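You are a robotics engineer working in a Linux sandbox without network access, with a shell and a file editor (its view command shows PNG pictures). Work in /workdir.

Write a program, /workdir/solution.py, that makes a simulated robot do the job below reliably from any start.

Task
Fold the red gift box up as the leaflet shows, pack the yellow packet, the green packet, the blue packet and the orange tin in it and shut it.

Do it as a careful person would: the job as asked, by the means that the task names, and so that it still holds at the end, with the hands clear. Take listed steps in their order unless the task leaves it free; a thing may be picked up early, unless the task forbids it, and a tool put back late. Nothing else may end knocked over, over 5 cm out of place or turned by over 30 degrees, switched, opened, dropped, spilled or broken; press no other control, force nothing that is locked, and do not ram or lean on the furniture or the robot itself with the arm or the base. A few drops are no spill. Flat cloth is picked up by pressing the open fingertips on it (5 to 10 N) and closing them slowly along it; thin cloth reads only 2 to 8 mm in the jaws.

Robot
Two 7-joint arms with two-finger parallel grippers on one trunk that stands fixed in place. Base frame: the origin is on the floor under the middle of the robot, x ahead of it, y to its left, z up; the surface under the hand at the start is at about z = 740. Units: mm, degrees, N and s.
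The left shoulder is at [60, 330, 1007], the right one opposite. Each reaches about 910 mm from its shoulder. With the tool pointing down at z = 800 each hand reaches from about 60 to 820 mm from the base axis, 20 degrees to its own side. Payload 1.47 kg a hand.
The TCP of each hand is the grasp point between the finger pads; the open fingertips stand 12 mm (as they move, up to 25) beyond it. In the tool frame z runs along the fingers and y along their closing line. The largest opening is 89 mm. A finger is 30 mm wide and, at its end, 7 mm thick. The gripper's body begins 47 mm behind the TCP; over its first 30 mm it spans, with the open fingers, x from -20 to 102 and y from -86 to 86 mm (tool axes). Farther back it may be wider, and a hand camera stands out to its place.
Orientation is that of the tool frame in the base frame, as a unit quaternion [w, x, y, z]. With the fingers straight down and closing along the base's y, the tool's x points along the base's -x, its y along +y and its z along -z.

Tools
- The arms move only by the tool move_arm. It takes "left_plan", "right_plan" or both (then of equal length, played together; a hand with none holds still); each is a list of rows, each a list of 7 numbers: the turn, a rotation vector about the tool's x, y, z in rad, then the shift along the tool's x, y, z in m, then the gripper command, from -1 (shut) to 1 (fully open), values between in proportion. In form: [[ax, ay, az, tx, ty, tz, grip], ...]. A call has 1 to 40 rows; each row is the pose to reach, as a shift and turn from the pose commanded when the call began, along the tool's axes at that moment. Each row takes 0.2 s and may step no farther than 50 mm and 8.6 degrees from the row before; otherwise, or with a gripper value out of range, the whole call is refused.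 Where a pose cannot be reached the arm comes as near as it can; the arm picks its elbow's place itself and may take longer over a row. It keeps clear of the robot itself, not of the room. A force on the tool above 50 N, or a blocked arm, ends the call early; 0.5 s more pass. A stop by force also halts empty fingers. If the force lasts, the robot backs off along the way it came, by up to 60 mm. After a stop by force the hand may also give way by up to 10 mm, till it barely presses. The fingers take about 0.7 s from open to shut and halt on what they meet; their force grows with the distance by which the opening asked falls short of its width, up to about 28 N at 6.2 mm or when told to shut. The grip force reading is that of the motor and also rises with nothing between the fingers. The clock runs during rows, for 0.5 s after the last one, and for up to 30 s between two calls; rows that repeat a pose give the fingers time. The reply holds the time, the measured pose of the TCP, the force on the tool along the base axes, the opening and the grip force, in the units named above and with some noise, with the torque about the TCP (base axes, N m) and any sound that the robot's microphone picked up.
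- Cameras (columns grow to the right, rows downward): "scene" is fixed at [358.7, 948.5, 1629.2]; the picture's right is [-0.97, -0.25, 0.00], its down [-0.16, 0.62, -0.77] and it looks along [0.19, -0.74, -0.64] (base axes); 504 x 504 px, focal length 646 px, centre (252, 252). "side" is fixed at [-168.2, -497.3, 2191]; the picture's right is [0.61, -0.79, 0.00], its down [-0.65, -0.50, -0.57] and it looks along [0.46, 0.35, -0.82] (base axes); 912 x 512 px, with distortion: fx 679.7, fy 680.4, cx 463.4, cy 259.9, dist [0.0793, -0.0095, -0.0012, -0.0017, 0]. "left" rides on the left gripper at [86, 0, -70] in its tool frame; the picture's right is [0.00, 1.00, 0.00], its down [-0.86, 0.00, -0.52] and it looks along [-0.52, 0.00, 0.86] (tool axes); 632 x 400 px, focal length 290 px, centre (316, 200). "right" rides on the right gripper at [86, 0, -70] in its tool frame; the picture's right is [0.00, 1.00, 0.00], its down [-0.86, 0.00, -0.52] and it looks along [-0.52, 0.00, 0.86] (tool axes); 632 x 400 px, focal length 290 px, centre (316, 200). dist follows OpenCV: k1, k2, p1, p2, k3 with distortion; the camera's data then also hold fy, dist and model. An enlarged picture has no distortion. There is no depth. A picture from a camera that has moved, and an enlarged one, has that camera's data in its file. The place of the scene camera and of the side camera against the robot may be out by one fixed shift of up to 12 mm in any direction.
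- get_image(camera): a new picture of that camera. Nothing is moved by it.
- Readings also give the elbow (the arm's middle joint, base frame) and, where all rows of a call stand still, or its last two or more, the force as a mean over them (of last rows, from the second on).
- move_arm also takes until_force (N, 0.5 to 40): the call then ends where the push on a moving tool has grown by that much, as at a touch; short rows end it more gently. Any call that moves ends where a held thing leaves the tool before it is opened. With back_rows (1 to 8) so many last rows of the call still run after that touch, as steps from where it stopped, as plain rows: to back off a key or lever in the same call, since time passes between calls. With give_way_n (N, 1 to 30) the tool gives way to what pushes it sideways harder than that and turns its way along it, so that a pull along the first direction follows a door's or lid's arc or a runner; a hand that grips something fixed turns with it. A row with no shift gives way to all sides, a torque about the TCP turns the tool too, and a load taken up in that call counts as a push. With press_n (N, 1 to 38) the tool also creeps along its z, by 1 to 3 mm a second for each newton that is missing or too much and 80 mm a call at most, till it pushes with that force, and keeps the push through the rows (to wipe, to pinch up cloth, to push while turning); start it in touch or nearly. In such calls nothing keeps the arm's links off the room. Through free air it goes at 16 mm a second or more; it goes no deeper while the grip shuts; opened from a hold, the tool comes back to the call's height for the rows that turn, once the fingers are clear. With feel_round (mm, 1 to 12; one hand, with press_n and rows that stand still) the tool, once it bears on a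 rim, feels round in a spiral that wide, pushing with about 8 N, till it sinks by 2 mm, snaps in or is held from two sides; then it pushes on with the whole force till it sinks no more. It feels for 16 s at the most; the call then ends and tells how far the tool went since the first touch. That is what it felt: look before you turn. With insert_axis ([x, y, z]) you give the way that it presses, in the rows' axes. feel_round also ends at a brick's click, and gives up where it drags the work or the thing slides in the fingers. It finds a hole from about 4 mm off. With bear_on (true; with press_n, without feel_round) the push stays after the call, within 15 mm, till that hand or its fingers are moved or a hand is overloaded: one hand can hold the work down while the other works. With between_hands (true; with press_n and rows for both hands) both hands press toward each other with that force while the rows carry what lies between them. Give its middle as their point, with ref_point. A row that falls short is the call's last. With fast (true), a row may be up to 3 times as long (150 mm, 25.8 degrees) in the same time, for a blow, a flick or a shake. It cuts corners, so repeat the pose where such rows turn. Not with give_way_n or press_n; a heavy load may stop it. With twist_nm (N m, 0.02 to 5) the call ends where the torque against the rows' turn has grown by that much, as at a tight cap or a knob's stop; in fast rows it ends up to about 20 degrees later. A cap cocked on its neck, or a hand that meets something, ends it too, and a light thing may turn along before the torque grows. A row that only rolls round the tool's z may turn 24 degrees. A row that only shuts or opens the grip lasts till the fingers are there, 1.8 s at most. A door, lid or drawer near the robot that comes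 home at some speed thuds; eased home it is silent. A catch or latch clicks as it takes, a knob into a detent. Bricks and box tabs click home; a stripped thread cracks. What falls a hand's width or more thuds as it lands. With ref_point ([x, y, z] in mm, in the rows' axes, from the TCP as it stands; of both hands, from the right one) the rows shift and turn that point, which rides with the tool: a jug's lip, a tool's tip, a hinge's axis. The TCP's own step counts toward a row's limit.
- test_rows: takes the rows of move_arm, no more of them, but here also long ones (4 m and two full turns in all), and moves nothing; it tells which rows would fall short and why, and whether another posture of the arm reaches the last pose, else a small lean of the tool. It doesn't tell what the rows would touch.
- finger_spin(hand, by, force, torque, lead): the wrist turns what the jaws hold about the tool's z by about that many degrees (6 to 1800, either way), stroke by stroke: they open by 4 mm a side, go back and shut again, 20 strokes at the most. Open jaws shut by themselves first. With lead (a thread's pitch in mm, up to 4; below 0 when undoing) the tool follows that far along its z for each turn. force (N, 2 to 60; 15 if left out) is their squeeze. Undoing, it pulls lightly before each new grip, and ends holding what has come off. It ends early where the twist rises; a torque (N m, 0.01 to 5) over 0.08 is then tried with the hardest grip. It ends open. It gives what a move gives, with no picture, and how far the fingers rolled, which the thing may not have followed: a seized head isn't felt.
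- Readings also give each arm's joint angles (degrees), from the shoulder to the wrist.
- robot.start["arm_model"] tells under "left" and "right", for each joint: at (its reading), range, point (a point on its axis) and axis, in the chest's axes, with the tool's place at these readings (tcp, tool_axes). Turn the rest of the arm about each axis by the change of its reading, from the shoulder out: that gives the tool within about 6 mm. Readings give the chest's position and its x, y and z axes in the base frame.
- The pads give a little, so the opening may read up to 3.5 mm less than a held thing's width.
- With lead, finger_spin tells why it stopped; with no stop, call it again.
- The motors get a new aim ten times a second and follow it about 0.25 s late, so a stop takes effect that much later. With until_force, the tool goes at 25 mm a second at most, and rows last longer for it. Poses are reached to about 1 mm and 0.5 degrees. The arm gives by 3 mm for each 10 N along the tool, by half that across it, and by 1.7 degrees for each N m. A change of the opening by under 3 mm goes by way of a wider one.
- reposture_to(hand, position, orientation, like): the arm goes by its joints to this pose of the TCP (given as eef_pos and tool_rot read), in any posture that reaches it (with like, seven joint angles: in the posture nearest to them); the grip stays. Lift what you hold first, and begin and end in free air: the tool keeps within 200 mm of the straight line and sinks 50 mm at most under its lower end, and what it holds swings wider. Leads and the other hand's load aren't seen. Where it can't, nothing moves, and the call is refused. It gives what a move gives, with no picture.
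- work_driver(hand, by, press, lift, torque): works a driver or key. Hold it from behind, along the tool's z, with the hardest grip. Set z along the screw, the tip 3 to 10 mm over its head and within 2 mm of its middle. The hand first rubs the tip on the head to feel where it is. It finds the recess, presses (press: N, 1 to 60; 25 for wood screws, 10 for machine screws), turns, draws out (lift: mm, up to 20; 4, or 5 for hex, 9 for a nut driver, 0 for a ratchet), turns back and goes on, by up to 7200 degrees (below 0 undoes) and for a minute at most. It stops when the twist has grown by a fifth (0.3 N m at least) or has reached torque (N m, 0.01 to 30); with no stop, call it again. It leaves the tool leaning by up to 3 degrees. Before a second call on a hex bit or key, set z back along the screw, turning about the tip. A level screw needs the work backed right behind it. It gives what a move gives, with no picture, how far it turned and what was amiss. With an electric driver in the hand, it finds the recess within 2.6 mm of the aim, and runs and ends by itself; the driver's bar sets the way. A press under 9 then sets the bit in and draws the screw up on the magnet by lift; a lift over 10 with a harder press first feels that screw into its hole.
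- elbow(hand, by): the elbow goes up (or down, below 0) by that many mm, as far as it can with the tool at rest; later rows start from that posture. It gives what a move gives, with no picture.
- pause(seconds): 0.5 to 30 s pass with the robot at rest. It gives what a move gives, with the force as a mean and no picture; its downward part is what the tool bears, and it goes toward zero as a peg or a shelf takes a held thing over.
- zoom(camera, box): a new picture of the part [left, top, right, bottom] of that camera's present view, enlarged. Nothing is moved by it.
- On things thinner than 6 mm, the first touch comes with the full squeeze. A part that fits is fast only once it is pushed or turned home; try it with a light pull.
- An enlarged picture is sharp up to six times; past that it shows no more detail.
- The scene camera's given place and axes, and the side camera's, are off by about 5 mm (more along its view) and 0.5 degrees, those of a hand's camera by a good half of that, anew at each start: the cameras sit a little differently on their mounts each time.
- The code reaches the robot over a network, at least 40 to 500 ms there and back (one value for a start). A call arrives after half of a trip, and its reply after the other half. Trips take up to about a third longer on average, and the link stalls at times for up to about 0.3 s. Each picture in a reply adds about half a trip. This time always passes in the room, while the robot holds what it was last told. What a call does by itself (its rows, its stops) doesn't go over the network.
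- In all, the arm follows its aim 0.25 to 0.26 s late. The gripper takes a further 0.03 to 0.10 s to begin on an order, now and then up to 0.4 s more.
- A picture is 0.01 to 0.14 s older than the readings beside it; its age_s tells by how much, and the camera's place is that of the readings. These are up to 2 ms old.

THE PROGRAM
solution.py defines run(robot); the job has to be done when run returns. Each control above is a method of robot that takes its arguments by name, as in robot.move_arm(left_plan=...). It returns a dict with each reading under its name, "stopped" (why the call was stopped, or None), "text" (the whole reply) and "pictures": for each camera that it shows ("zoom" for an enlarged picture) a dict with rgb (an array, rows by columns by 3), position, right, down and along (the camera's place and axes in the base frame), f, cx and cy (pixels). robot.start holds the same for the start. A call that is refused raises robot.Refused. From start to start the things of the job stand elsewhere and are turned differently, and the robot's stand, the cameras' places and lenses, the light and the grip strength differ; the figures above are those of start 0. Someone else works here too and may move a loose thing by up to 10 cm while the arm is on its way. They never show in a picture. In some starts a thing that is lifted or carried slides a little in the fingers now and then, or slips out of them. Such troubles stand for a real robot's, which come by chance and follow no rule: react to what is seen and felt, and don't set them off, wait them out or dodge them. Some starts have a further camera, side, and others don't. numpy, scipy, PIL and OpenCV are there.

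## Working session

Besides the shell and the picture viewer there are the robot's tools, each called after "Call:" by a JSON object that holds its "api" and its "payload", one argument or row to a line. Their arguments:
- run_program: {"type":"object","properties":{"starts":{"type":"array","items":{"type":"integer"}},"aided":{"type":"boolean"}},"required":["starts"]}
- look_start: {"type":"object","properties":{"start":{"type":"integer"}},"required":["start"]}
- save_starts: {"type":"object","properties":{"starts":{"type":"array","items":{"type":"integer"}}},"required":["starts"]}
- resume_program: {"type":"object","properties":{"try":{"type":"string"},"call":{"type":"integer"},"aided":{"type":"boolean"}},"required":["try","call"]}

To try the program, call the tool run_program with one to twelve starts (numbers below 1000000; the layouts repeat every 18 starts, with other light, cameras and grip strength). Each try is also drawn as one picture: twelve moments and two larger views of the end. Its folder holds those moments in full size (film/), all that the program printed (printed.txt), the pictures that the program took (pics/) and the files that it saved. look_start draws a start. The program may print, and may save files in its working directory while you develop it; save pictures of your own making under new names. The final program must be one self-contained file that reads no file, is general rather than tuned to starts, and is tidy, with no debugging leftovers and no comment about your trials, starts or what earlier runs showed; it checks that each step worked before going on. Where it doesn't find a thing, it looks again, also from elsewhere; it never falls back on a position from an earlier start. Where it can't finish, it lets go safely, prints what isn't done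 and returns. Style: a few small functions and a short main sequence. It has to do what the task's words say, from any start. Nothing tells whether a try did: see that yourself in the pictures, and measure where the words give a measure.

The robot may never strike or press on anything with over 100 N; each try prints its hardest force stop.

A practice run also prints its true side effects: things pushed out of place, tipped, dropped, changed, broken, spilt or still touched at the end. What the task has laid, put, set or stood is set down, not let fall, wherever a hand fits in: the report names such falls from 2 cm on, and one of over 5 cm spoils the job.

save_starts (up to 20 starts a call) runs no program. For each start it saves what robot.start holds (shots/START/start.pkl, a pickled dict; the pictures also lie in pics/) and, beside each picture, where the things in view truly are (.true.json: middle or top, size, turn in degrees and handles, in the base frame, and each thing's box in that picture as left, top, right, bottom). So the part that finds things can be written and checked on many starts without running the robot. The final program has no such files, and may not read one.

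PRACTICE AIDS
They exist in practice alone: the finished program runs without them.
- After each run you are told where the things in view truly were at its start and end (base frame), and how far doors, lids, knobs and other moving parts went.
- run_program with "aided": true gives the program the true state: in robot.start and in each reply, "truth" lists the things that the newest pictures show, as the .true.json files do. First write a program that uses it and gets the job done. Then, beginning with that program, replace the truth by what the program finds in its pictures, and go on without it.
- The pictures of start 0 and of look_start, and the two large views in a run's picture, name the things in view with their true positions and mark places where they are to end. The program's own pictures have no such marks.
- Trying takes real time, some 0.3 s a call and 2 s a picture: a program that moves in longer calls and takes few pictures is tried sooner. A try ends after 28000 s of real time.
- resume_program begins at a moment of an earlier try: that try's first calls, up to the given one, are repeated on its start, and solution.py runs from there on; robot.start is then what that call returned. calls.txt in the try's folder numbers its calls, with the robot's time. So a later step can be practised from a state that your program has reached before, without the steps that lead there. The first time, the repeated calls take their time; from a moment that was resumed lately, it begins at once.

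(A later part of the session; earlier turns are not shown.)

```bash
cd /workdir && cat src/f_pack.py
```

```text
# ---------------------------------------------------------------- packing

# Places in the box (X, Y, turn) that leave room for the fingers, the wings and the flap.
SLOTS = {"yellow": [(0, 37, 0)], "green": [(-63, 1, 90), (-63, -8, 90)], "blue": [(63, 1, 90), (63, -8, 90)],
         "orange": [(0, -20, 0)]}
CARRY = 72 * EZ
Grasp = namedtuple("Grasp", "grip turn opening slot")


def title(name):
    return name + (" tin" if name == "orange" else " packet")


def edge_points(faces):
    return np.vstack([np.linspace(a, b, int(np.linalg.norm(b - a) / 4) + 2)
                      for face in faces for a, b in zip(face, np.roll(face, 1, 0))])


def clearance(way, points):
    """How near the fingers, the knuckles, the body and the camera come to any of the points."""
    x, y, z = way.rot.inv().apply(points - way.tip).T
    half = way.gap / 2
    blocks = ((-15, 15, half + 7, 0), (-15, 15, half + 13.5, 8.5), (-20, 20, half + 22, 43),
              (-27, 27, half + 45, 53), (-57, 110, 55, 85))
    return min(np.max([behind - x, x - before, abs(y) - width, z + height], 0).min(initial=99)
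               for behind, before, width, height in blocks)


def strain(rig, way):
    """By how much a waypoint, or the way down to it, is beyond the right arm's easy reach or its wrist's roll."""
    rot = rig.frame() * way.rot
    wrists = to_base(rig.box, [way.tip, way.tip + CARRY]) - 265 * rot.apply(EZ) - SHOULDER[RIGHT]
    x, y, z = rot.inv().apply(wrists).T
    roll = np.degrees(np.arctan2(wrists[0, 1], wrists[0, 0])) + yaw_of(RIGHT, spin(EZ, 90) * rot) - 180
    return max(np.hypot(np.hypot(x, y) - 76, z).max() - 625, 0) + max(abs(roll) - 150, 0)


def grips(name):
    """Ways to hold a thing, in its own frame, each with a penalty. Leaning reaches farther."""
    spans = [(0, 50, 0)] if name == "orange" else [
        (yaw, width, shift) for yaw, width, most in ((0, 70, 6), (90, 44, 14)) for shift in (0, -most, most)]
    for (yaw, width, shift), lean, z in product(spans, (0, -12, 12, 22, 33), (2, 7)):
        rot = tool(RIGHT, yaw)
        tip = rot.apply(EX) * (shift + 0.2 * lean) + EZ * (z + 15 * abs(cs(lean)[1]))
        if tip[2] < 11:
            yield Way(tip, rot * spin(EY, lean), width), 0.12 * abs(lean) + 0.25 * abs(shift) + 0.9 * z


def over_goods(rig, name, grip, turn, opening):
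    way = carried(rig, grip, rig.box, rig.goods[name] + [0, 0, turn])
    return way._replace(gap=grip.gap + opening)


def in_slot(grip, slot):
    turned = spin(EZ, slot[2])
    return Way(turned.apply(grip.tip) + [*slot[:2], 3], turned * grip.rot, grip.gap + 7)


def plan_grasp(rig, name):
    """The grip that is in reach and keeps clearest of everything, both on the table and in the box."""
    card = from_base(rig.box, edge_points(box_faces(rig.box, rig.folds)[2::2]))
    card = card[card[:, 2] > 6]
    others = from_base(rig.box, edge_points([goods_top(rig, other) for other in GOODS if other != name]))
    cells = np.argwhere(rig.table.clutter[::2, ::2]) * 2 * CELL + [MAP_X[0], MAP_Y[0]]
    cells = cells[np.hypot(*(cells - rig.goods[name][:2]).T) < 220]
    clutter = from_base(rig.box, np.vstack([at_height(cells, TABLE + z) for z in (15, 60, 110, 160)]))
    turns = range(0, 360, 15 if name == "orange" else 180)

    def merit(way):
        room = min(clearance(way, card), clearance(way, others) + 2)
        return 3 * min(room, 2) + 0.6 * min(room, 8) - strain(rig, way)

    plans = []
    for grip, penalty in grips(name):
        take, turn, opening = max((merit(way) + 0.15 * min(clearance(way, clutter), 25) + 0.6 * opening, turn, opening)
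                                  for turn in turns for opening in (9, 18)
                                  for way in [over_goods(rig, name, grip, turn, opening)])
        put, slot = max((merit(in_slot(grip, slot)) - 2 * i, slot) for i, (x, y, angle) in enumerate(SLOTS[name])
                        for slot in [(x, y, angle + extra) for extra in turns])
        plans.append((take + put - penalty, Grasp(grip, turn, opening, slot)))
    return max(plans, key=lambda plan: plan[0])[1]


def raised(way):
    return way._replace(tip=way.tip + CARRY)


def look_down(rig, x, y):
    """The right hand's view straight down on a place; gives the names of the goods seen."""
    rig.lift(RIGHT, 150)
    rig.travel(RIGHT, Way((x + 60, y, 175), tool(RIGHT, 90, 24, -0.07 * max(y, 0)), 89))
    return note_goods(rig, [rig.view(RIGHT)])


def search(rig, name):
    """Looks for a thing in the box, where it was last seen, and round about."""
    x, y, _ = from_base(rig.box, [*rig.goods[name][:2], TABLE])
    places = (0, -20), (x, y), (220, 0), (220, 180), (360, 0), (360, 180)
    if not any(name in look_down(rig, *place) for place in places):
        raise Failed(f"the {title(name)} cannot be found")


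def pick_up(rig, name):
    """Hovers over a thing until it is seen where it was expected, and takes it. Gives the grasp, or None."""
    hidden = False
    for _ in range(5):
        grasp, expected = plan_grasp(rig, name), rig.goods[name]
        planned = over_goods(rig, name, *grasp[:3])
        rig.lift(RIGHT, 150)
        rig.travel(RIGHT, planned._replace(tip=planned.tip + 140 * EZ))
        rig.go(RIGHT, raised(planned))
        if name not in note_goods(rig, [rig.view(RIGHT)]) and not hidden:
            search(rig, name)
            hidden = np.linalg.norm(rig.goods[name][:2] - expected[:2]) < 6
            continue
        hidden = False
        way = min((over_goods(rig, name, grasp.grip, grasp.turn + flip, grasp.opening) for flip in (0, 180)),
                  key=lambda way: (way.rot.inv() * planned.rot).magnitude())
        if np.linalg.norm(way.tip - planned.tip) > 6 or (way.rot.inv() * planned.rot).magnitude() > 0.15:
            continue
        rig.go(RIGHT, way._replace(tip=way.tip + 26 * EZ))
        if not rig.go(RIGHT, way, until_force=4):
            rig.go(RIGHT, Way(gap=grasp.grip.gap), speed=30)
            rig.go(RIGHT, Way(gap=grasp.grip.gap - 12), STAY)
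            if holds(rig, grasp):
                return grasp
            rig.go(RIGHT, way)
        rig.go(RIGHT, raised(way))
    return None


def holds(rig, grasp):
    return abs(rig.gap(RIGHT) - grasp.grip.gap + 1) < 5


def carry(rig, *ways):
    """Moves the right hand with its load, rolling the wrist the way that it can go."""
    here, path = rig.told(RIGHT), []
    for way in ways:
        roll = yaw_of(RIGHT, way.rot) - yaw_of(RIGHT, here.rot)
        if abs(roll) > 120:
            path += [Way(here.tip + t * (way.tip - here.tip), spin(EZ, -roll * t) * here.rot) for t in (1 / 3, 2 / 3)]
        here = way
        path.append(Way(way.tip, way.rot))
    return not rig.go(RIGHT, *path, speed=110, carrying=True)


def set_down(rig, way):
    """Lowers the load till it touches, and lets go unless that is too high; tells whether it did."""
    rig.go(RIGHT, Way(way.tip - 5 * EZ), until_force=2.5, carrying=True)
    done = rig.at(RIGHT).tip[2] < way.tip[2] + 20
    if done:
        rig.go(RIGHT, Way(rig.at(RIGHT).tip, gap=way.gap), STAY)
    rig.go(RIGHT, Way(way.tip + CARRY), speed=80)
    return done


def put_in(rig, name):
    """Takes a thing round the lid and sets it into its place, or back where it was if something is in the way.
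    Tells whether it was set down in the box."""
    grasp, done = pick_up(rig, name), False
    if grasp:
        origin, goal = rig.told(RIGHT)._replace(gap=grasp.grip.gap + 10), in_slot(grasp.grip, grasp.slot)
        beside = goal._replace(tip=np.array([np.clip(origin.tip[0], 0, 190), 0, goal.tip[2]]))
        if carry(rig, raised(origin), raised(beside)) and holds(rig, grasp):
            look(rig, sides=[LEFT], aside=250)
            done = carry(rig, raised(goal)) and holds(rig, grasp) and set_down(rig, goal)
            if not done and holds(rig, grasp):
                carry(rig, raised(beside), raised(origin))
        below = Way([*rig.told(RIGHT).tip[:2], origin.tip[2]], gap=origin.gap)
        if not done and holds(rig, grasp) and not set_down(rig, below):
            raise Failed(f"there is no room to set the {title(name)} down")
    search(rig, name)
    return done


def packed(rig, name):
    """Whether a thing lies in the box, clear of where the wings and the flap go."""
    x, y, _ = from_base(rig.box, goods_top(rig, name)).T
    return abs(x).max() < 91.5 and -54 < y.min() and y.max() < 67


def pack(rig):
    """Whatever slips on the way is picked up again and set down, even if it fell into the box."""
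    note_goods(rig, rig.views)
    park(rig, LEFT, aside=250)
    for name in GOODS:
        for _ in range(4):
            if put_in(rig, name) and packed(rig, name):
                break
    for name in GOODS:
        until(lambda: packed(rig, name), lambda: put_in(rig, name), f"the {title(name)} is not in the box", 2)
    let_go(rig, *LID)
```

Call:
{"api": "run_program", "payload": {
  "starts": [20,23,25,26,27,28,29,31,32,33,34,35]
}}

```text
start 20: the program ran to its end; ended at 909 s after 391 calls; force stops 0; side effects: none; picture: runs/071_start20/film.png
truly, at the start (base frame, mm): red gift box middle [432.0, 28.0, 741.0], turned -12.0 degrees; yellow packet middle [390.0, -224.0, 749.0], turned -88.0 degrees; red gift box inside top [432.0, 30.0, 743.0], turned -12.0 degrees; green packet middle [532.0, -227.0, 749.0], turned -60.0 degrees; blue packet middle [652.0, -226.0, 749.0], turned -25.0 degrees; orange tin middle [664.0, -83.0, 749.0], turned 107.0 degrees; red gift box back wall middle [450.0, 120.0, 741.0], turned to -0.0 degrees (shut 90.0, open 0.0); red gift box lid middle [468.0, 207.0, 741.0], turned to -0.0 degrees (shut 90.0, open 0.0); red gift box left back ear middle [327.0, 145.0, 741.0], turned to 0.0 degrees (shut 90.0, open 0.0); red gift box left lid wing middle [356.0, 233.0, 741.0], turned to 0.0 degrees (shut 90.0, open 0.0); red gift box right back ear middle [574.0, 94.0, 741.0], turned to 0.0 degrees (shut 90.0, open 0.0); herb basket middle [469.0, -325.0, 767.0], turned 90.0 degrees; red gift box right lid wing middle [582.0, 186.0, 741.0], turned to 0.0 degrees (shut 90.0, open 0.0); red gift box left side middle [308.0, 53.0, 741.0], turned to 0.0 degrees (shut 90.0, open 0.0); red gift box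 lid flap middle [485.0, 289.0, 741.0], turned to 0.0 degrees (shut 90.0, open 0.0); red gift box inner wall middle [402.0, -118.0, 741.0], turned to -0.0 degrees (shut 90.0, open 0.0)
truly, at the end (base frame, mm): red gift box middle [432.0, 93.0, 741.0], turned -87.0 degrees; yellow packet middle [472.0, 94.0, 752.0], turned 94.0 degrees; red gift box inside top [434.0, 93.0, 743.0], turned -87.0 degrees; green packet middle [433.0, 157.0, 752.0], turned 2.0 degrees; blue packet middle [441.0, 28.0, 752.0], turned 5.0 degrees; orange tin middle [415.0, 92.0, 752.0], turned 27.0 degrees; red gift box left lid wing middle [432.0, 190.0, 772.0], turned to 90.0 degrees (shut 90.0, open 0.0); red gift box right lid wing middle [442.0, -3.0, 772.0], turned to 92.2 degrees (shut 90.0, open 0.0); red gift box left side middle [427.0, 194.0, 766.0], turned to 89.5 degrees (shut 90.0, open 0.0); red gift box right side middle [438.0, -9.0, 766.0], turned to 89.5 degrees (shut 90.0, open 0.0); red gift box left back ear middle [495.0, 170.0, 766.0], turned to 89.4 degrees (shut 90.0, open 0.0); red gift box right front ear middle [370.0, 17.0, 766.0], turned to 89.6 degrees (shut 90.0, open 0.0); red gift box left front ear middle [363.0, 162.0, 766.0], turned to 89.6 degrees (shut 90.0, open 0.0); red gift box right back ear middle [502.0, 22.0, 766.0], turned to 89.4 degrees (shut 90.0, open 0.0); red gift box lid middle [440.0, 93.0, 791.0], turned to 92.5 degrees (shut 90.0, open 0.0); red gift box wall top middle [367.0, 89.0, 791.0], turned to 86.9 degrees (shut 90.0, open 0.0)
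truly, parts that move: red gift box back wall turns from 90 (shut) to 0 (open) degrees: -0 at the start, -1.6 to 71.3 on the way, 16.9 at the end; red gift box lid turns from 90 (shut) to 0 (open) degrees: -0 at the start, -0.5 to 92.6 on the way, 92.5 at the end; red gift box left back ear turns from 90 (shut) to 0 (open) degrees: 0 at the start, -1 to 153.7 on the way, 89.4 at the end; red gift box left lid wing turns from 90 (shut) to 0 (open) degrees: 0 at the start, -0.1 to 154.2 on the way, 90 at the end; red gift box right back ear turns from 90 (shut) to 0 (open) degrees: 0 at the start, -1.9 to 149.4 on the way, 89.4 at the end; red gift box right lid wing turns from 90 (shut) to 0 (open) degrees: 0 at the start, 0 to 157.9 on the way, 92.2 at the end; red gift box left side turns from 90 (shut) to 0 (open) degrees: 0 at the start, 0 to 134.7 on the way, 89.5 at the end; red gift box lid flap turns from 90 (shut) to 0 (open) degrees: 0 at the start, 0 to 134.8 on the way, 87.1 at the end

start 23: the program ran to its end; ended at 892 s after 403 calls; force stops 0; side effects: none; picture: runs/071_start23/film.png
truly, at the start (base frame, mm): red gift box middle [522.0, 21.0, 741.0], turned -71.0 degrees; yellow packet middle [602.0, -251.0, 749.0], turned -153.0 degrees; red gift box inside top [524.0, 22.0, 743.0], turned -71.0 degrees; green packet middle [444.0, -214.0, 749.0], turned 119.0 degrees; blue packet middle [797.0, -242.0, 749.0], turned 29.0 degrees; orange tin middle [741.0, -158.0, 749.0], turned 169.0 degrees; riser stem middle [634.0, -335.0, 822.0], turned 90.0 degrees; herb basket middle [519.0, -325.0, 767.0], turned 90.0 degrees; brass gourd urn middle [536.0, -531.0, 814.0], turned -90.0 degrees; spreader disc middle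 [414.0, -330.0, 748.0], turned 90.0 degrees; red tea plaque middle [384.0, -440.0, 766.0], turned -90.0 degrees; red gift box left side middle [482.0, 141.0, 741.0], turned to 0.0 degrees (shut 90.0, open 0.0); red gift box left front ear middle [392.0, 110.0, 741.0], turned to -0.0 degrees (shut 90.0, open 0.0); red gift box front wall middle [433.0, -9.0, 741.0], turned to -0.0 degrees (shut 90.0, open 0.0); red gift box wall top middle [407.0, -18.0, 741.0], turned to -0.0 degrees (shut 90.0, open 0.0); red gift box left back ear middle [570.0, 171.0, 741.0], turned to 0.0 degrees (shut 90.0, open 0.0)
truly, at the end (base frame, mm): red gift box middle [420.0, 102.0, 741.0], turned -89.0 degrees; yellow packet middle [455.0, 104.0, 752.0], turned 91.0 degrees; red gift box inside top [422.0, 102.0, 743.0], turned -89.0 degrees; green packet middle [419.0, 164.0, 752.0], turned 179.0 degrees; blue packet middle [421.0, 40.0, 752.0], turned 1.0 degrees; orange tin middle [399.0, 102.0, 752.0], turned -158.0 degrees; red gift box left lid wing middle [423.0, 199.0, 772.0], turned to 90.6 degrees (shut 90.0, open 0.0); red gift box right lid wing middle [425.0, 6.0, 772.0], turned to 93.4 degrees (shut 90.0, open 0.0); red gift box left side middle [419.0, 204.0, 766.0], turned to 89.5 degrees (shut 90.0, open 0.0); red gift box right side middle [421.0, 1.0, 766.0], turned to 89.5 degrees (shut 90.0, open 0.0); red gift box left back ear middle [485.0, 177.0, 766.0], turned to 89.4 degrees (shut 90.0, open 0.0); red gift box right back ear middle [487.0, 29.0, 766.0], turned to 89.4 degrees (shut 90.0, open 0.0); red gift box right front ear middle [355.0, 29.0, 766.0], turned to 89.6 degrees (shut 90.0, open 0.0); red gift box left front ear middle [353.0, 174.0,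 766.0], turned to 89.6 degrees (shut 90.0, open 0.0); red gift box lid middle [427.0, 102.0, 790.0], turned to 92.6 degrees (shut 90.0, open 0.0); red gift box wall top middle [354.0, 102.0, 791.0], turned to 88.3 degrees (shut 90.0, open 0.0)
truly, parts that move: red gift box left side turns from 90 (shut) to 0 (open) degrees: 0 at the start, 0 to 135.3 on the way, 89.5 at the end; red gift box left front ear turns from 90 (shut) to 0 (open) degrees: -0 at the start, -1.9 to 145.4 on the way, 89.6 at the end; red gift box front wall turns from 90 (shut) to 0 (open) degrees: -0 at the start, -0.1 to 90.5 on the way, 89.4 at the end; red gift box wall top turns from 90 (shut) to 0 (open) degrees: -0 at the start, -0.1 to 97.6 on the way, 88.3 at the end; red gift box left back ear turns from 90 (shut) to 0 (open) degrees: 0 at the start, -1.9 to 154 on the way, 89.4 at the end; red gift box right front ear turns from 90 (shut) to 0 (open) degrees: -0 at the start, -0.2 to 148.3 on the way, 89.6 at the end; red gift box right side turns from 90 (shut) to 0 (open) degrees: 0 at the start, 0 to 134.2 on the way, 89.5 at the end; red gift box inner wall turns from 90 (shut) to 0 (open) degrees: -0 at the start, -0 to 109.8 on the way, 90.9 at the end

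start 25: the program ran to its end; ended at 884 s after 396 calls; force stops 0; side effects: none; picture: runs/071_start25/film.png
truly, at the start (base frame, mm): red gift box middle [496.0, 157.0, 741.0], turned -105.0 degrees; yellow packet middle [325.0, -51.0, 749.0], turned 135.0 degrees; red gift box inside top [498.0, 157.0, 743.0], turned -105.0 degrees; green packet middle [467.0, -88.0, 749.0], turned 39.0 degrees; blue packet middle [567.0, -130.0, 749.0], turned 5.0 degrees; orange tin middle [724.0, -133.0, 749.0], turned -127.0 degrees; red gift box front wall middle [405.0, 181.0, 741.0], turned to -0.0 degrees (shut 90.0, open 0.0); red gift box wall top middle [378.0, 188.0, 741.0], turned to -0.0 degrees (shut 90.0, open 0.0); red gift box inner wall middle [352.0, 195.0, 741.0], turned to -0.0 degrees (shut 90.0, open 0.0); herb basket middle [469.0, -225.0, 767.0], turned 90.0 degrees; red gift box left front ear middle [436.0, 303.0, 741.0], turned to -0.0 degrees (shut 90.0, open 0.0); red gift box right front ear middle [372.0, 59.0, 741.0], turned to -0.0 degrees (shut 90.0, open 0.0); spreader disc middle [364.0, -230.0, 748.0], turned 90.0 degrees; red gift box left side middle [528.0, 279.0, 741.0], turned to 0.0 degrees (shut 90.0, open 0.0); riser stem middle [584.0, -235.0, 822.0], turned 90.0 degrees; red gift box right side middle [464.0, 35.0, 741.0], turned to 0.0 degrees (shut 90.0, open 0.0)
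truly, at the end (base frame, mm): red gift box middle [416.0, 135.0, 741.0], turned -89.0 degrees; yellow packet middle [456.0, 134.0, 752.0], turned 91.0 degrees; red gift box inside top [418.0, 135.0, 743.0], turned -89.0 degrees; green packet middle [419.0, 195.0, 752.0], turned 1.0 degrees; blue packet middle [417.0, 65.0, 752.0], turned -180.0 degrees; orange tin middle [400.0, 131.0, 752.0], turned 80.0 degrees; red gift box left lid wing middle [419.0, 232.0, 769.0], turned to 90.7 degrees (shut 90.0, open 0.0); red gift box left side middle [416.0, 237.0, 766.0], turned to 89.6 degrees (shut 90.0, open 0.0); red gift box right lid wing middle [421.0, 39.0, 769.0], turned to 90.8 degrees (shut 90.0, open 0.0); red gift box right side middle [417.0, 34.0, 766.0], turned to 89.5 degrees (shut 90.0, open 0.0); red gift box left front ear middle [350.0, 207.0, 766.0], turned to 89.6 degrees (shut 90.0, open 0.0); red gift box left back ear middle [482.0, 210.0, 766.0], turned to 89.6 degrees (shut 90.0, open 0.0); red gift box right back ear middle [483.0, 62.0, 766.0], turned to 89.6 degrees (shut 90.0, open 0.0); red gift box right front ear middle [351.0, 62.0, 766.0], turned to 89.6 degrees (shut 90.0, open 0.0); red gift box lid middle [422.0, 135.0, 787.0], turned to 93.3 degrees (shut 90.0, open 0.0); red gift box wall top middle [350.0, 135.0, 791.0], turned to 84.0 degrees (shut 90.0, open 0.0)
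truly, parts that move: red gift box front wall turns from 90 (shut) to 0 (open) degrees: -0 at the start, -0.1 to 90.8 on the way, 89.4 at the end; red gift box wall top turns from 90 (shut) to 0 (open) degrees: -0 at the start, -0 to 93.5 on the way, 84 at the end; red gift box inner wall turns from 90 (shut) to 0 (open) degrees: -0 at the start, -0 to 123.3 on the way, 95.1 at the end; red gift box left front ear turns from 90 (shut) to 0 (open) degrees: -0 at the start, -2.9 to 147 on the way, 89.6 at the end; red gift box right front ear turns from 90 (shut) to 0 (open) degrees: -0 at the start, -0.7 to 148.8 on the way, 89.6 at the end; red gift box left side turns from 90 (shut) to 0 (open) degrees: 0 at the start, 0 to 135.9 on the way, 89.6 at the end; red gift box right side turns from 90 (shut) to 0 (open) degrees: 0 at the start, -0.1 to 134.5 on the way, 89.5 at the end; red gift box left back ear turns from 90 (shut) to 0 (open) degrees: 0 at the start, -2.9 to 151.9 on the way, 89.6 at the end

start 26: the program ran to its end; ended at 788 s after 373 calls; force stops 0; side effects: none; picture: runs/071_start26/film.png
truly, at the start (base frame, mm): red gift box middle [462.0, 118.0, 741.0], turned -96.0 degrees; yellow packet middle [314.0, -86.0, 749.0], turned 163.0 degrees; red gift box inside top [464.0, 118.0, 743.0], turned -96.0 degrees; green packet middle [419.0, -70.0, 749.0], turned -40.0 degrees; blue packet middle [511.0, -208.0, 749.0], turned 35.0 degrees; orange tin middle [646.0, -178.0, 749.0], turned -159.0 degrees; red gift box front wall middle [369.0, 129.0, 741.0], turned to -0.0 degrees (shut 90.0, open 0.0); herb basket middle [419.0, -275.0, 767.0], turned 90.0 degrees; red gift box left side middle [476.0, 244.0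, 741.0], turned to 0.0 degrees (shut 90.0, open 0.0); red gift box wall top middle [341.0, 132.0, 741.0], turned to -0.0 degrees (shut 90.0, open 0.0); red gift box left front ear middle [382.0, 254.0, 741.0], turned to -0.0 degrees (shut 90.0, open 0.0); riser stem middle [534.0, -285.0, 822.0], turned 90.0 degrees; red gift box inner wall middle [314.0, 135.0, 741.0], turned to -0.0 degrees (shut 90.0, open 0.0); red gift box back wall middle [556.0, 108.0, 741.0], turned to -0.0 degrees (shut 90.0, open 0.0); red gift box left back ear middle [569.0, 233.0, 741.0], turned to 0.0 degrees (shut 90.0, open 0.0); red gift box right side middle [449.0, -7.0, 741.0], turned to 0.0 degrees (shut 90.0, open 0.0)
truly, at the end (base frame, mm): red gift box middle [420.0, 117.0, 741.0], turned -90.0 degrees; yellow packet middle [459.0, 116.0, 752.0], turned 91.0 degrees; red gift box inside top [422.0, 117.0, 743.0], turned -90.0 degrees; green packet middle [422.0, 181.0, 752.0], turned -179.0 degrees; blue packet middle [422.0, 51.0, 752.0], turned 1.0 degrees; orange tin middle [400.0, 115.0, 752.0], turned -97.0 degrees; red gift box left lid wing middle [424.0, 213.0, 772.0], turned to 91.7 degrees (shut 90.0, open 0.0); red gift box right lid wing middle [425.0, 21.0, 772.0], turned to 93.0 degrees (shut 90.0, open 0.0); red gift box left side middle [420.0, 218.0, 766.0], turned to 89.5 degrees (shut 90.0, open 0.0); red gift box right side middle [421.0, 15.0, 766.0], turned to 89.5 degrees (shut 90.0, open 0.0); red gift box left back ear middle [486.0, 191.0, 766.0], turned to 89.4 degrees (shut 90.0, open 0.0); red gift box left front ear middle [354.0, 189.0, 766.0], turned to 89.6 degrees (shut 90.0, open 0.0); red gift box right front ear middle [355.0, 44.0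, 766.0], turned to 89.6 degrees (shut 90.0, open 0.0); red gift box right back ear middle [487.0, 43.0, 766.0], turned to 89.4 degrees (shut 90.0, open 0.0); red gift box lid middle [427.0, 117.0, 791.0], turned to 92.4 degrees (shut 90.0, open 0.0); red gift box wall top middle [354.0, 116.0, 791.0], turned to 82.7 degrees (shut 90.0, open 0.0)
truly, parts that move: red gift box front wall turns from 90 (shut) to 0 (open) degrees: -0 at the start, -0.1 to 90.7 on the way, 89.5 at the end; red gift box left side turns from 90 (shut) to 0 (open) degrees: 0 at the start, 0 to 135.6 on the way, 89.5 at the end; red gift box wall top turns from 90 (shut) to 0 (open) degrees: -0 at the start, -0 to 92.8 on the way, 82.7 at the end; red gift box left front ear turns from 90 (shut) to 0 (open) degrees: -0 at the start, -2.4 to 146 on the way, 89.6 at the end; red gift box inner wall turns from 90 (shut) to 0 (open) degrees: -0 at the start, -0 to 122.3 on the way, 96.4 at the end; red gift box back wall turns from 90 (shut) to 0 (open) degrees: -0 at the start, -1.6 to 68 on the way, 16.4 at the end; red gift box left back ear turns from 90 (shut) to 0 (open) degrees: 0 at the start, -2.4 to 151.6 on the way, 89.4 at the end; red gift box right side turns from 90 (shut) to 0 (open) degrees: 0 at the start, 0 to 135.2 on the way, 89.5 at the end

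start 27: the program ran to its end; ended at 781 s after 372 calls; force stops 0; side effects: none; picture: runs/071_start27/film.png
truly, at the start (base frame, mm): red gift box middle [457.0, 96.0, 741.0], turned -97.0 degrees; yellow packet middle [352.0, -134.0, 749.0], turned -133.0 degrees; red gift box inside top [459.0, 96.0, 743.0], turned -97.0 degrees; green packet middle [609.0, -176.0, 749.0], turned 86.0 degrees; blue packet middle [520.0, -131.0, 749.0], turned 2.0 degrees; orange tin middle [696.0, -180.0, 749.0], turned -11.0 degrees; herb basket middle [469.0, -275.0, 767.0], turned 90.0 degrees; red gift box left side middle [473.0, 221.0, 741.0], turned to 0.0 degrees (shut 90.0, open 0.0); red gift box left front ear middle [379.0, 233.0, 741.0], turned to -0.0 degrees (shut 90.0, open 0.0); spreader disc middle [364.0, -280.0, 748.0], turned 90.0 degrees; red gift box front wall middle [364.0, 108.0, 741.0], turned to -0.0 degrees (shut 90.0, open 0.0); red gift box wall top middle [336.0, 111.0, 741.0], turned to -0.0 degrees (shut 90.0, open 0.0); riser stem middle [584.0, -285.0, 822.0], turned 90.0 degrees; red gift box inner wall middle [309.0, 115.0, 741.0], turned to -0.0 degrees (shut 90.0, open 0.0); red gift box left back ear middle [565.0, 209.0, 741.0], turned to 0.0 degrees (shut 90.0, open 0.0); red gift box back wall middle [550.0, 84.0, 741.0], turned to -0.0 degrees (shut 90.0, open 0.0)
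truly, at the end (base frame, mm): red gift box middle [416.0, 109.0, 741.0], turned -89.0 degrees; yellow packet middle [451.0, 108.0, 752.0], turned 92.0 degrees; red gift box inside top [417.0, 109.0, 743.0], turned -89.0 degrees; green packet middle [414.0, 170.0, 752.0], turned -178.0 degrees; blue packet middle [420.0, 46.0, 752.0], turned 2.0 degrees; orange tin middle [395.0, 108.0, 752.0], turned -97.0 degrees; red gift box left lid wing middle [418.0, 205.0, 772.0], turned to 93.4 degrees (shut 90.0, open 0.0); red gift box right lid wing middle [422.0, 13.0, 772.0], turned to 92.8 degrees (shut 90.0, open 0.0); red gift box left side middle [413.0, 211.0, 766.0], turned to 89.5 degrees (shut 90.0, open 0.0); red gift box right side middle [418.0, 7.0, 766.0], turned to 89.5 degrees (shut 90.0, open 0.0); red gift box left front ear middle [348.0, 180.0, 766.0], turned to 89.6 degrees (shut 90.0, open 0.0); red gift box left back ear middle [480.0, 185.0, 766.0], turned to 89.4 degrees (shut 90.0, open 0.0); red gift box right back ear middle [483.0, 36.0, 766.0], turned to 89.4 degrees (shut 90.0, open 0.0); red gift box right front ear middle [351.0, 35.0, 766.0], turned to 89.6 degrees (shut 90.0, open 0.0); red gift box lid middle [423.0, 109.0, 790.0], turned to 92.6 degrees (shut 90.0, open 0.0); red gift box wall top middle [350.0, 107.0, 791.0], turned to 87.5 degrees (shut 90.0, open 0.0)
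truly, parts that move: red gift box left side turns from 90 (shut) to 0 (open) degrees: 0 at the start, 0 to 134.7 on the way, 89.5 at the end; red gift box left front ear turns from 90 (shut) to 0 (open) degrees: -0 at the start, -1 to 144.6 on the way, 89.6 at the end; red gift box front wall turns from 90 (shut) to 0 (open) degrees: -0 at the start, -0.1 to 90.6 on the way, 89.4 at the end; red gift box wall top turns from 90 (shut) to 0 (open) degrees: -0 at the start, -0.1 to 95.6 on the way, 87.5 at the end; red gift box inner wall turns from 90 (shut) to 0 (open) degrees: -0 at the start, -0 to 109.2 on the way, 91.7 at the end; red gift box left back ear turns from 90 (shut) to 0 (open) degrees: 0 at the start, -1 to 150.4 on the way, 89.4 at the end; red gift box back wall turns from 90 (shut) to 0 (open) degrees: -0 at the start, -1.6 to 71 on the way, 15.7 at the end; red gift box right side turns from 90 (shut) to 0 (open) degrees: 0 at the start, 0 to 135.5 on the way, 89.5 at the end

start 28: the program ran to its end; ended at 822 s after 396 calls; force stops 0; side effects: none; picture: runs/071_start28/film.png
truly, at the start (base frame, mm): red gift box middle [512.0, 142.0, 741.0], turned -69.0 degrees; yellow packet middle [373.0, -112.0, 749.0], turned -93.0 degrees; red gift box inside top [513.0, 142.0, 743.0], turned -69.0 degrees; green packet middle [457.0, -109.0, 749.0], turned -110.0 degrees; blue packet middle [558.0, -121.0, 749.0], turned 125.0 degrees; orange tin middle [770.0, -76.0, 749.0], turned -127.0 degrees; herb basket middle [469.0, -225.0, 767.0], turned 90.0 degrees; spreader disc middle [364.0, -230.0, 748.0], turned 90.0 degrees; riser stem middle [584.0, -235.0, 822.0], turned 90.0 degrees; red tea plaque middle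 [334.0, -340.0, 766.0], turned -90.0 degrees; red gift box front wall middle [424.0, 108.0, 741.0], turned to -0.0 degrees (shut 90.0, open 0.0); red gift box wall top middle [398.0, 98.0, 741.0], turned to -0.0 degrees (shut 90.0, open 0.0); red gift box left front ear middle [378.0, 225.0, 741.0], turned to -0.0 degrees (shut 90.0, open 0.0); red gift box right front ear middle [468.0, -10.0, 741.0], turned to -0.0 degrees (shut 90.0, open 0.0); red gift box left side middle [467.0, 260.0, 741.0], turned to 0.0 degrees (shut 90.0, open 0.0); red gift box inner wall middle [373.0, 88.0, 741.0], turned to -0.0 degrees (shut 90.0, open 0.0)
truly, at the end (base frame, mm): red gift box middle [422.0, 143.0, 741.0], turned -88.0 degrees; yellow packet middle [459.0, 142.0, 752.0], turned 92.0 degrees; red gift box inside top [423.0, 143.0, 743.0], turned -88.0 degrees; green packet middle [421.0, 206.0, 752.0], turned -178.0 degrees; blue packet middle [424.0, 77.0, 752.0], turned -175.0 degrees; orange tin middle [403.0, 140.0, 752.0], turned -125.0 degrees; red gift box left lid wing middle [423.0, 240.0, 772.0], turned to 92.2 degrees (shut 90.0, open 0.0); red gift box right lid wing middle [429.0, 48.0, 772.0], turned to 94.5 degrees (shut 90.0, open 0.0); red gift box left side middle [418.0, 245.0, 766.0], turned to 89.5 degrees (shut 90.0, open 0.0); red gift box right side middle [425.0, 42.0, 766.0], turned to 89.5 degrees (shut 90.0, open 0.0); red gift box left back ear middle [485.0, 220.0, 766.0], turned to 89.4 degrees (shut 90.0, open 0.0); red gift box left front ear middle [353.0, 214.0, 766.0], turned to 89.6 degrees (shut 90.0, open 0.0); red gift box right front ear middle [358.0, 69.0, 766.0], turned to 89.6 degrees (shut 90.0, open 0.0); red gift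 box right back ear middle [490.0, 71.0, 766.0], turned to 89.4 degrees (shut 90.0, open 0.0); red gift box lid middle [429.0, 144.0, 790.0], turned to 92.6 degrees (shut 90.0, open 0.0); red gift box wall top middle [356.0, 141.0, 791.0], turned to 82.8 degrees (shut 90.0, open 0.0)
truly, parts that move: red gift box front wall turns from 90 (shut) to 0 (open) degrees: -0 at the start, -0.1 to 90.7 on the way, 89.5 at the end; red gift box wall top turns from 90 (shut) to 0 (open) degrees: -0 at the start, -0.1 to 92.6 on the way, 82.8 at the end; red gift box left front ear turns from 90 (shut) to 0 (open) degrees: -0 at the start, -3.7 to 145.7 on the way, 89.6 at the end; red gift box right front ear turns from 90 (shut) to 0 (open) degrees: -0 at the start, -1.8 to 146.6 on the way, 89.6 at the end; red gift box left side turns from 90 (shut) to 0 (open) degrees: 0 at the start, 0 to 136.3 on the way, 89.5 at the end; red gift box inner wall turns from 90 (shut) to 0 (open) degrees: -0 at the start, -0 to 122.4 on the way, 96.3 at the end; red gift box left back ear turns from 90 (shut) to 0 (open) degrees: 0 at the start, -3.6 to 150.8 on the way, 89.4 at the end; red gift box right side turns from 90 (shut) to 0 (open) degrees: 0 at the start, 0 to 135.2 on the way, 89.5 at the end

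start 29: the program ran to its end; ended at 803 s after 367 calls; force stops 0; side effects: none; picture: runs/071_start29/film.png
truly, at the start (base frame, mm): red gift box middle [473.0, 168.0, 741.0], turned -91.0 degrees; yellow packet middle [389.0, -37.0, 749.0], turned -171.0 degrees; red gift box inside top [474.0, 168.0, 743.0], turned -91.0 degrees; green packet middle [493.0, -89.0, 749.0], turned 149.0 degrees; blue packet middle [750.0, -68.0, 749.0], turned -174.0 degrees; orange tin middle [603.0, -146.0, 749.0], turned -67.0 degrees; riser stem middle [584.0, -235.0, 822.0], turned 90.0 degrees; herb basket middle [469.0, -225.0, 767.0], turned 90.0 degrees; gourd urn leaflet middle [783.0, -425.0, 873.0], turned -90.0 degrees; red gift box front wall middle [379.0, 169.0, 741.0], turned to -0.0 degrees (shut 90.0, open 0.0); brass gourd urn middle [486.0, -431.0, 814.0], turned -90.0 degrees; red gift box wall top middle [351.0, 170.0, 741.0], turned to -0.0 degrees (shut 90.0, open 0.0); red gift box right side middle [471.0, 41.0, 741.0], turned to 0.0 degrees (shut 90.0, open 0.0); red gift box inner wall middle [324.0, 170.0, 741.0], turned to -0.0 degrees (shut 90.0, open 0.0); red gift box right front ear middle [376.0, 43.0, 741.0], turned to -0.0 degrees (shut 90.0, open 0.0); red gift box back wall middle [566.0, 166.0, 741.0], turned to -0.0 degrees (shut 90.0, open 0.0)
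truly, at the end (base frame, mm): red gift box middle [420.0, 146.0, 741.0], turned -90.0 degrees; yellow packet middle [460.0, 146.0, 752.0], turned 90.0 degrees; red gift box inside top [422.0, 146.0, 743.0], turned -90.0 degrees; green packet middle [419.0, 210.0, 752.0], turned 1.0 degrees; blue packet middle [425.0, 82.0, 752.0], turned -179.0 degrees; orange tin middle [399.0, 146.0, 752.0], turned -92.0 degrees; red gift box left lid wing middle [423.0, 243.0, 772.0], turned to 88.8 degrees (shut 90.0, open 0.0); red gift box right lid wing middle [425.0, 49.0, 772.0], turned to 90.3 degrees (shut 90.0, open 0.0); red gift box left side middle [419.0, 247.0, 766.0], turned to 89.5 degrees (shut 90.0, open 0.0); red gift box right side middle [421.0, 44.0, 766.0], turned to 89.5 degrees (shut 90.0, open 0.0); red gift box left back ear middle [485.0, 220.0, 766.0], turned to 89.4 degrees (shut 90.0, open 0.0); red gift box left front ear middle [354.0, 218.0, 766.0], turned to 89.6 degrees (shut 90.0, open 0.0); red gift box right front ear middle [355.0, 73.0, 766.0], turned to 89.6 degrees (shut 90.0, open 0.0); red gift box right back ear middle [487.0, 72.0, 766.0], turned to 89.4 degrees (shut 90.0, open 0.0); red gift box lid middle [427.0, 146.0, 790.0], turned to 92.6 degrees (shut 90.0, open 0.0); red gift box wall top middle [354.0, 145.0, 791.0], turned to 87.9 degrees (shut 90.0, open 0.0)
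truly, parts that move: red gift box front wall turns from 90 (shut) to 0 (open) degrees: -0 at the start, -0.2 to 90.5 on the way, 89.4 at the end; red gift box wall top turns from 90 (shut) to 0 (open) degrees: -0 at the start, -0 to 97.5 on the way, 87.9 at the end; red gift box right side turns from 90 (shut) to 0 (open) degrees: 0 at the start, 0 to 135.8 on the way, 89.5 at the end; red gift box inner wall turns from 90 (shut) to 0 (open) degrees: -0 at the start, -0 to 109.2 on the way, 91.2 at the end; red gift box right front ear turns from 90 (shut) to 0 (open) degrees: -0 at the start, -2.7 to 145.2 on the way, 89.6 at the end; red gift box back wall turns from 90 (shut) to 0 (open) degrees: -0 at the start, -1.4 to 71.6 on the way, 14.8 at the end; red gift box left front ear turns from 90 (shut) to 0 (open) degrees: -0 at the start, -4.1 to 146.4 on the way, 89.6 at the end; red gift box left side turns from 90 (shut) to 0 (open) degrees: 0 at the start, 0 to 136.5 on the way, 89.5 at the end

start 31: the program ran to its end; ended at 823 s after 385 calls; force stops 0; side effects: none; picture: runs/071_start31/film.png
truly, at the start (base frame, mm): red gift box middle [504.0, 23.0, 741.0], turned -87.0 degrees; yellow packet middle [275.0, -39.0, 749.0], turned 57.0 degrees; red gift box inside top [505.0, 23.0, 743.0], turned -87.0 degrees; green packet middle [358.0, -213.0, 749.0], turned -103.0 degrees; blue packet middle [491.0, -222.0, 749.0], turned -48.0 degrees; orange tin middle [655.0, -215.0, 749.0], turned -65.0 degrees; riser stem middle [534.0, -335.0, 822.0], turned 90.0 degrees; red gift box left front ear middle [403.0, 145.0, 741.0], turned to -0.0 degrees (shut 90.0, open 0.0); red gift box left side middle [498.0, 149.0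, 741.0], turned to 0.0 degrees (shut 90.0, open 0.0); red gift box front wall middle [410.0, 19.0, 741.0], turned to -0.0 degrees (shut 90.0, open 0.0); herb basket middle [419.0, -325.0, 767.0], turned 90.0 degrees; red gift box wall top middle [382.0, 18.0, 741.0], turned to -0.0 degrees (shut 90.0, open 0.0); red gift box inner wall middle [355.0, 16.0, 741.0], turned to -0.0 degrees (shut 90.0, open 0.0); red gift box left back ear middle [591.0, 153.0, 741.0], turned to 0.0 degrees (shut 90.0, open 0.0); red gift box back wall middle [597.0, 27.0, 741.0], turned to -0.0 degrees (shut 90.0, open 0.0); spreader disc middle [314.0, -330.0, 748.0], turned 90.0 degrees
truly, at the end (base frame, mm): red gift box middle [422.0, 92.0, 741.0], turned -89.0 degrees; yellow packet middle [458.0, 92.0, 752.0], turned -89.0 degrees; red gift box inside top [424.0, 92.0, 743.0], turned -89.0 degrees; green packet middle [421.0, 154.0, 752.0], turned -180.0 degrees; blue packet middle [423.0, 25.0, 752.0], turned 1.0 degrees; orange tin middle [403.0, 91.0, 752.0], turned 145.0 degrees; red gift box left lid wing middle [425.0, 189.0, 772.0], turned to 89.5 degrees (shut 90.0, open 0.0); red gift box right lid wing middle [428.0, -5.0, 772.0], turned to 92.6 degrees (shut 90.0, open 0.0); red gift box left side middle [421.0, 193.0, 766.0], turned to 89.5 degrees (shut 90.0, open 0.0); red gift box right side middle [424.0, -10.0, 766.0], turned to 89.5 degrees (shut 90.0, open 0.0); red gift box left front ear middle [355.0, 163.0, 766.0], turned to 89.6 degrees (shut 90.0, open 0.0); red gift box left back ear middle [487.0, 167.0, 766.0], turned to 89.4 degrees (shut 90.0, open 0.0); red gift box right front ear middle [357.0, 18.0, 766.0], turned to 89.6 degrees (shut 90.0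, open 0.0); red gift box right back ear middle [489.0, 18.0, 766.0], turned to 89.4 degrees (shut 90.0, open 0.0); red gift box lid middle [429.0, 92.0, 790.0], turned to 92.7 degrees (shut 90.0, open 0.0); red gift box wall top middle [356.0, 91.0, 791.0], turned to 88.1 degrees (shut 90.0, open 0.0)
truly, parts that move: red gift box left front ear turns from 90 (shut) to 0 (open) degrees: -0 at the start, -1.9 to 146.6 on the way, 89.6 at the end; red gift box left side turns from 90 (shut) to 0 (open) degrees: 0 at the start, 0 to 135.3 on the way, 89.5 at the end; red gift box front wall turns from 90 (shut) to 0 (open) degrees: -0 at the start, -0.2 to 90.6 on the way, 89.4 at the end; red gift box wall top turns from 90 (shut) to 0 (open) degrees: -0 at the start, -0.1 to 97.5 on the way, 88.1 at the end; red gift box inner wall turns from 90 (shut) to 0 (open) degrees: -0 at the start, -0 to 109.7 on the way, 91.1 at the end; red gift box left back ear turns from 90 (shut) to 0 (open) degrees: 0 at the start, -1.9 to 154.2 on the way, 89.4 at the end; red gift box back wall turns from 90 (shut) to 0 (open) degrees: -0 at the start, -1.6 to 71 on the way, 15.9 at the end; red gift box right front ear turns from 90 (shut) to 0 (open) degrees: -0 at the start, -0.7 to 145.2 on the way, 89.6 at the end

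start 32: the program ran to its end; ended at 922 s after 415 calls; force stops 0; side effects: none; picture: runs/071_start32/film.png
truly, at the start (base frame, mm): red gift box middle [549.0, 96.0, 741.0], turned 52.0 degrees; yellow packet middle [672.0, -139.0, 749.0], turned 165.0 degrees; red gift box inside top [548.0, 97.0, 743.0], turned 52.0 degrees; green packet middle [343.0, -189.0, 749.0], turned 71.0 degrees; blue packet middle [662.0, -255.0, 749.0], turned 103.0 degrees; orange tin middle [450.0, -116.0, 749.0], turned 90.0 degrees; herb basket middle [469.0, -325.0, 767.0], turned 90.0 degrees; red gift box left lid wing middle [332.0, 120.0, 741.0], turned to 0.0 degrees (shut 90.0, open 0.0); spreader disc middle [364.0, -330.0, 748.0], turned 90.0 degrees; red gift box lid middle [406.0, 209.0, 741.0], turned to -0.0 degrees (shut 90.0, open 0.0); red gift box left back ear middle [398.0, 55.0, 741.0], turned to 0.0 degrees (shut 90.0, open 0.0); red gift box back wall middle [475.0, 154.0, 741.0], turned to -0.0 degrees (shut 90.0, open 0.0); red gift box lid flap middle [340.0, 261.0, 741.0], turned to 0.0 degrees (shut 90.0, open 0.0); riser stem middle [584.0, -335.0, 822.0], turned 90.0 degrees; red tea plaque middle [334.0, -440.0, 766.0], turned -90.0 degrees; red gift box left side middle [471.0, -3.0, 741.0], turned to 0.0 degrees (shut 90.0, open 0.0)
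truly, at the end (base frame, mm): red gift box middle [419.0, 91.0, 741.0], turned -89.0 degrees; yellow packet middle [453.0, 91.0, 752.0], turned -89.0 degrees; red gift box inside top [420.0, 91.0, 743.0], turned -89.0 degrees; blue packet middle [418.0, 26.0, 752.0], turned -179.0 degrees; orange tin middle [396.0, 88.0, 752.0], turned -90.0 degrees; red gift box left lid wing middle [422.0, 188.0, 772.0], turned to 89.7 degrees (shut 90.0, open 0.0); red gift box left side middle [418.0, 192.0, 766.0], turned to 89.5 degrees (shut 90.0, open 0.0); red gift box right lid wing middle [424.0, -5.0, 772.0], turned to 94.5 degrees (shut 90.0, open 0.0); red gift box right side middle [420.0, -11.0, 766.0], turned to 89.5 degrees (shut 90.0, open 0.0); red gift box left front ear middle [352.0, 163.0, 766.0], turned to 89.6 degrees (shut 90.0, open 0.0); red gift box left back ear middle [484.0, 165.0, 766.0], turned to 89.4 degrees (shut 90.0, open 0.0); red gift box right back ear middle [485.0, 17.0, 766.0], turned to 89.4 degrees (shut 90.0, open 0.0); red gift box right front ear middle [353.0, 18.0, 766.0], turned to 89.6 degrees (shut 90.0, open 0.0); red gift box lid middle [426.0, 91.0, 790.0], turned to 92.8 degrees (shut 90.0, open 0.0); red gift box wall top middle [353.0, 90.0, 791.0], turned to 88.1 degrees (shut 90.0, open 0.0); red gift box lid flap middle [361.0, 90.0, 770.0], turned to 86.9 degrees (shut 90.0, open 0.0)
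truly, parts that move: red gift box left lid wing turns from 90 (shut) to 0 (open) degrees: 0 at the start, -0.1 to 153.8 on the way, 89.7 at the end; red gift box lid turns from 90 (shut) to 0 (open) degrees: -0 at the start, -0.5 to 93 on the way, 92.8 at the end; red gift box left back ear turns from 90 (shut) to 0 (open) degrees: 0 at the start, -2.4 to 150.7 on the way, 89.4 at the end; red gift box back wall turns from 90 (shut) to 0 (open) degrees: -0 at the start, -1.7 to 71.9 on the way, 15.8 at the end; red gift box lid flap turns from 90 (shut) to 0 (open) degrees: 0 at the start, 0 to 134.8 on the way, 86.9 at the end; red gift box left side turns from 90 (shut) to 0 (open) degrees: 0 at the start, 0 to 135.6 on the way, 89.5 at the end; red gift box right lid wing turns from 90 (shut) to 0 (open) degrees: 0 at the start, -0.3 to 162.1 on the way, 94.5 at the end; red gift box right back ear turns from 90 (shut) to 0 (open) degrees: 0 at the start, -1 to 153.4 on the way, 89.4 at the end

start 33: the program ran to its end; ended at 971 s after 411 calls; force stops 0; side effects: none; picture: runs/071_start33/film.png
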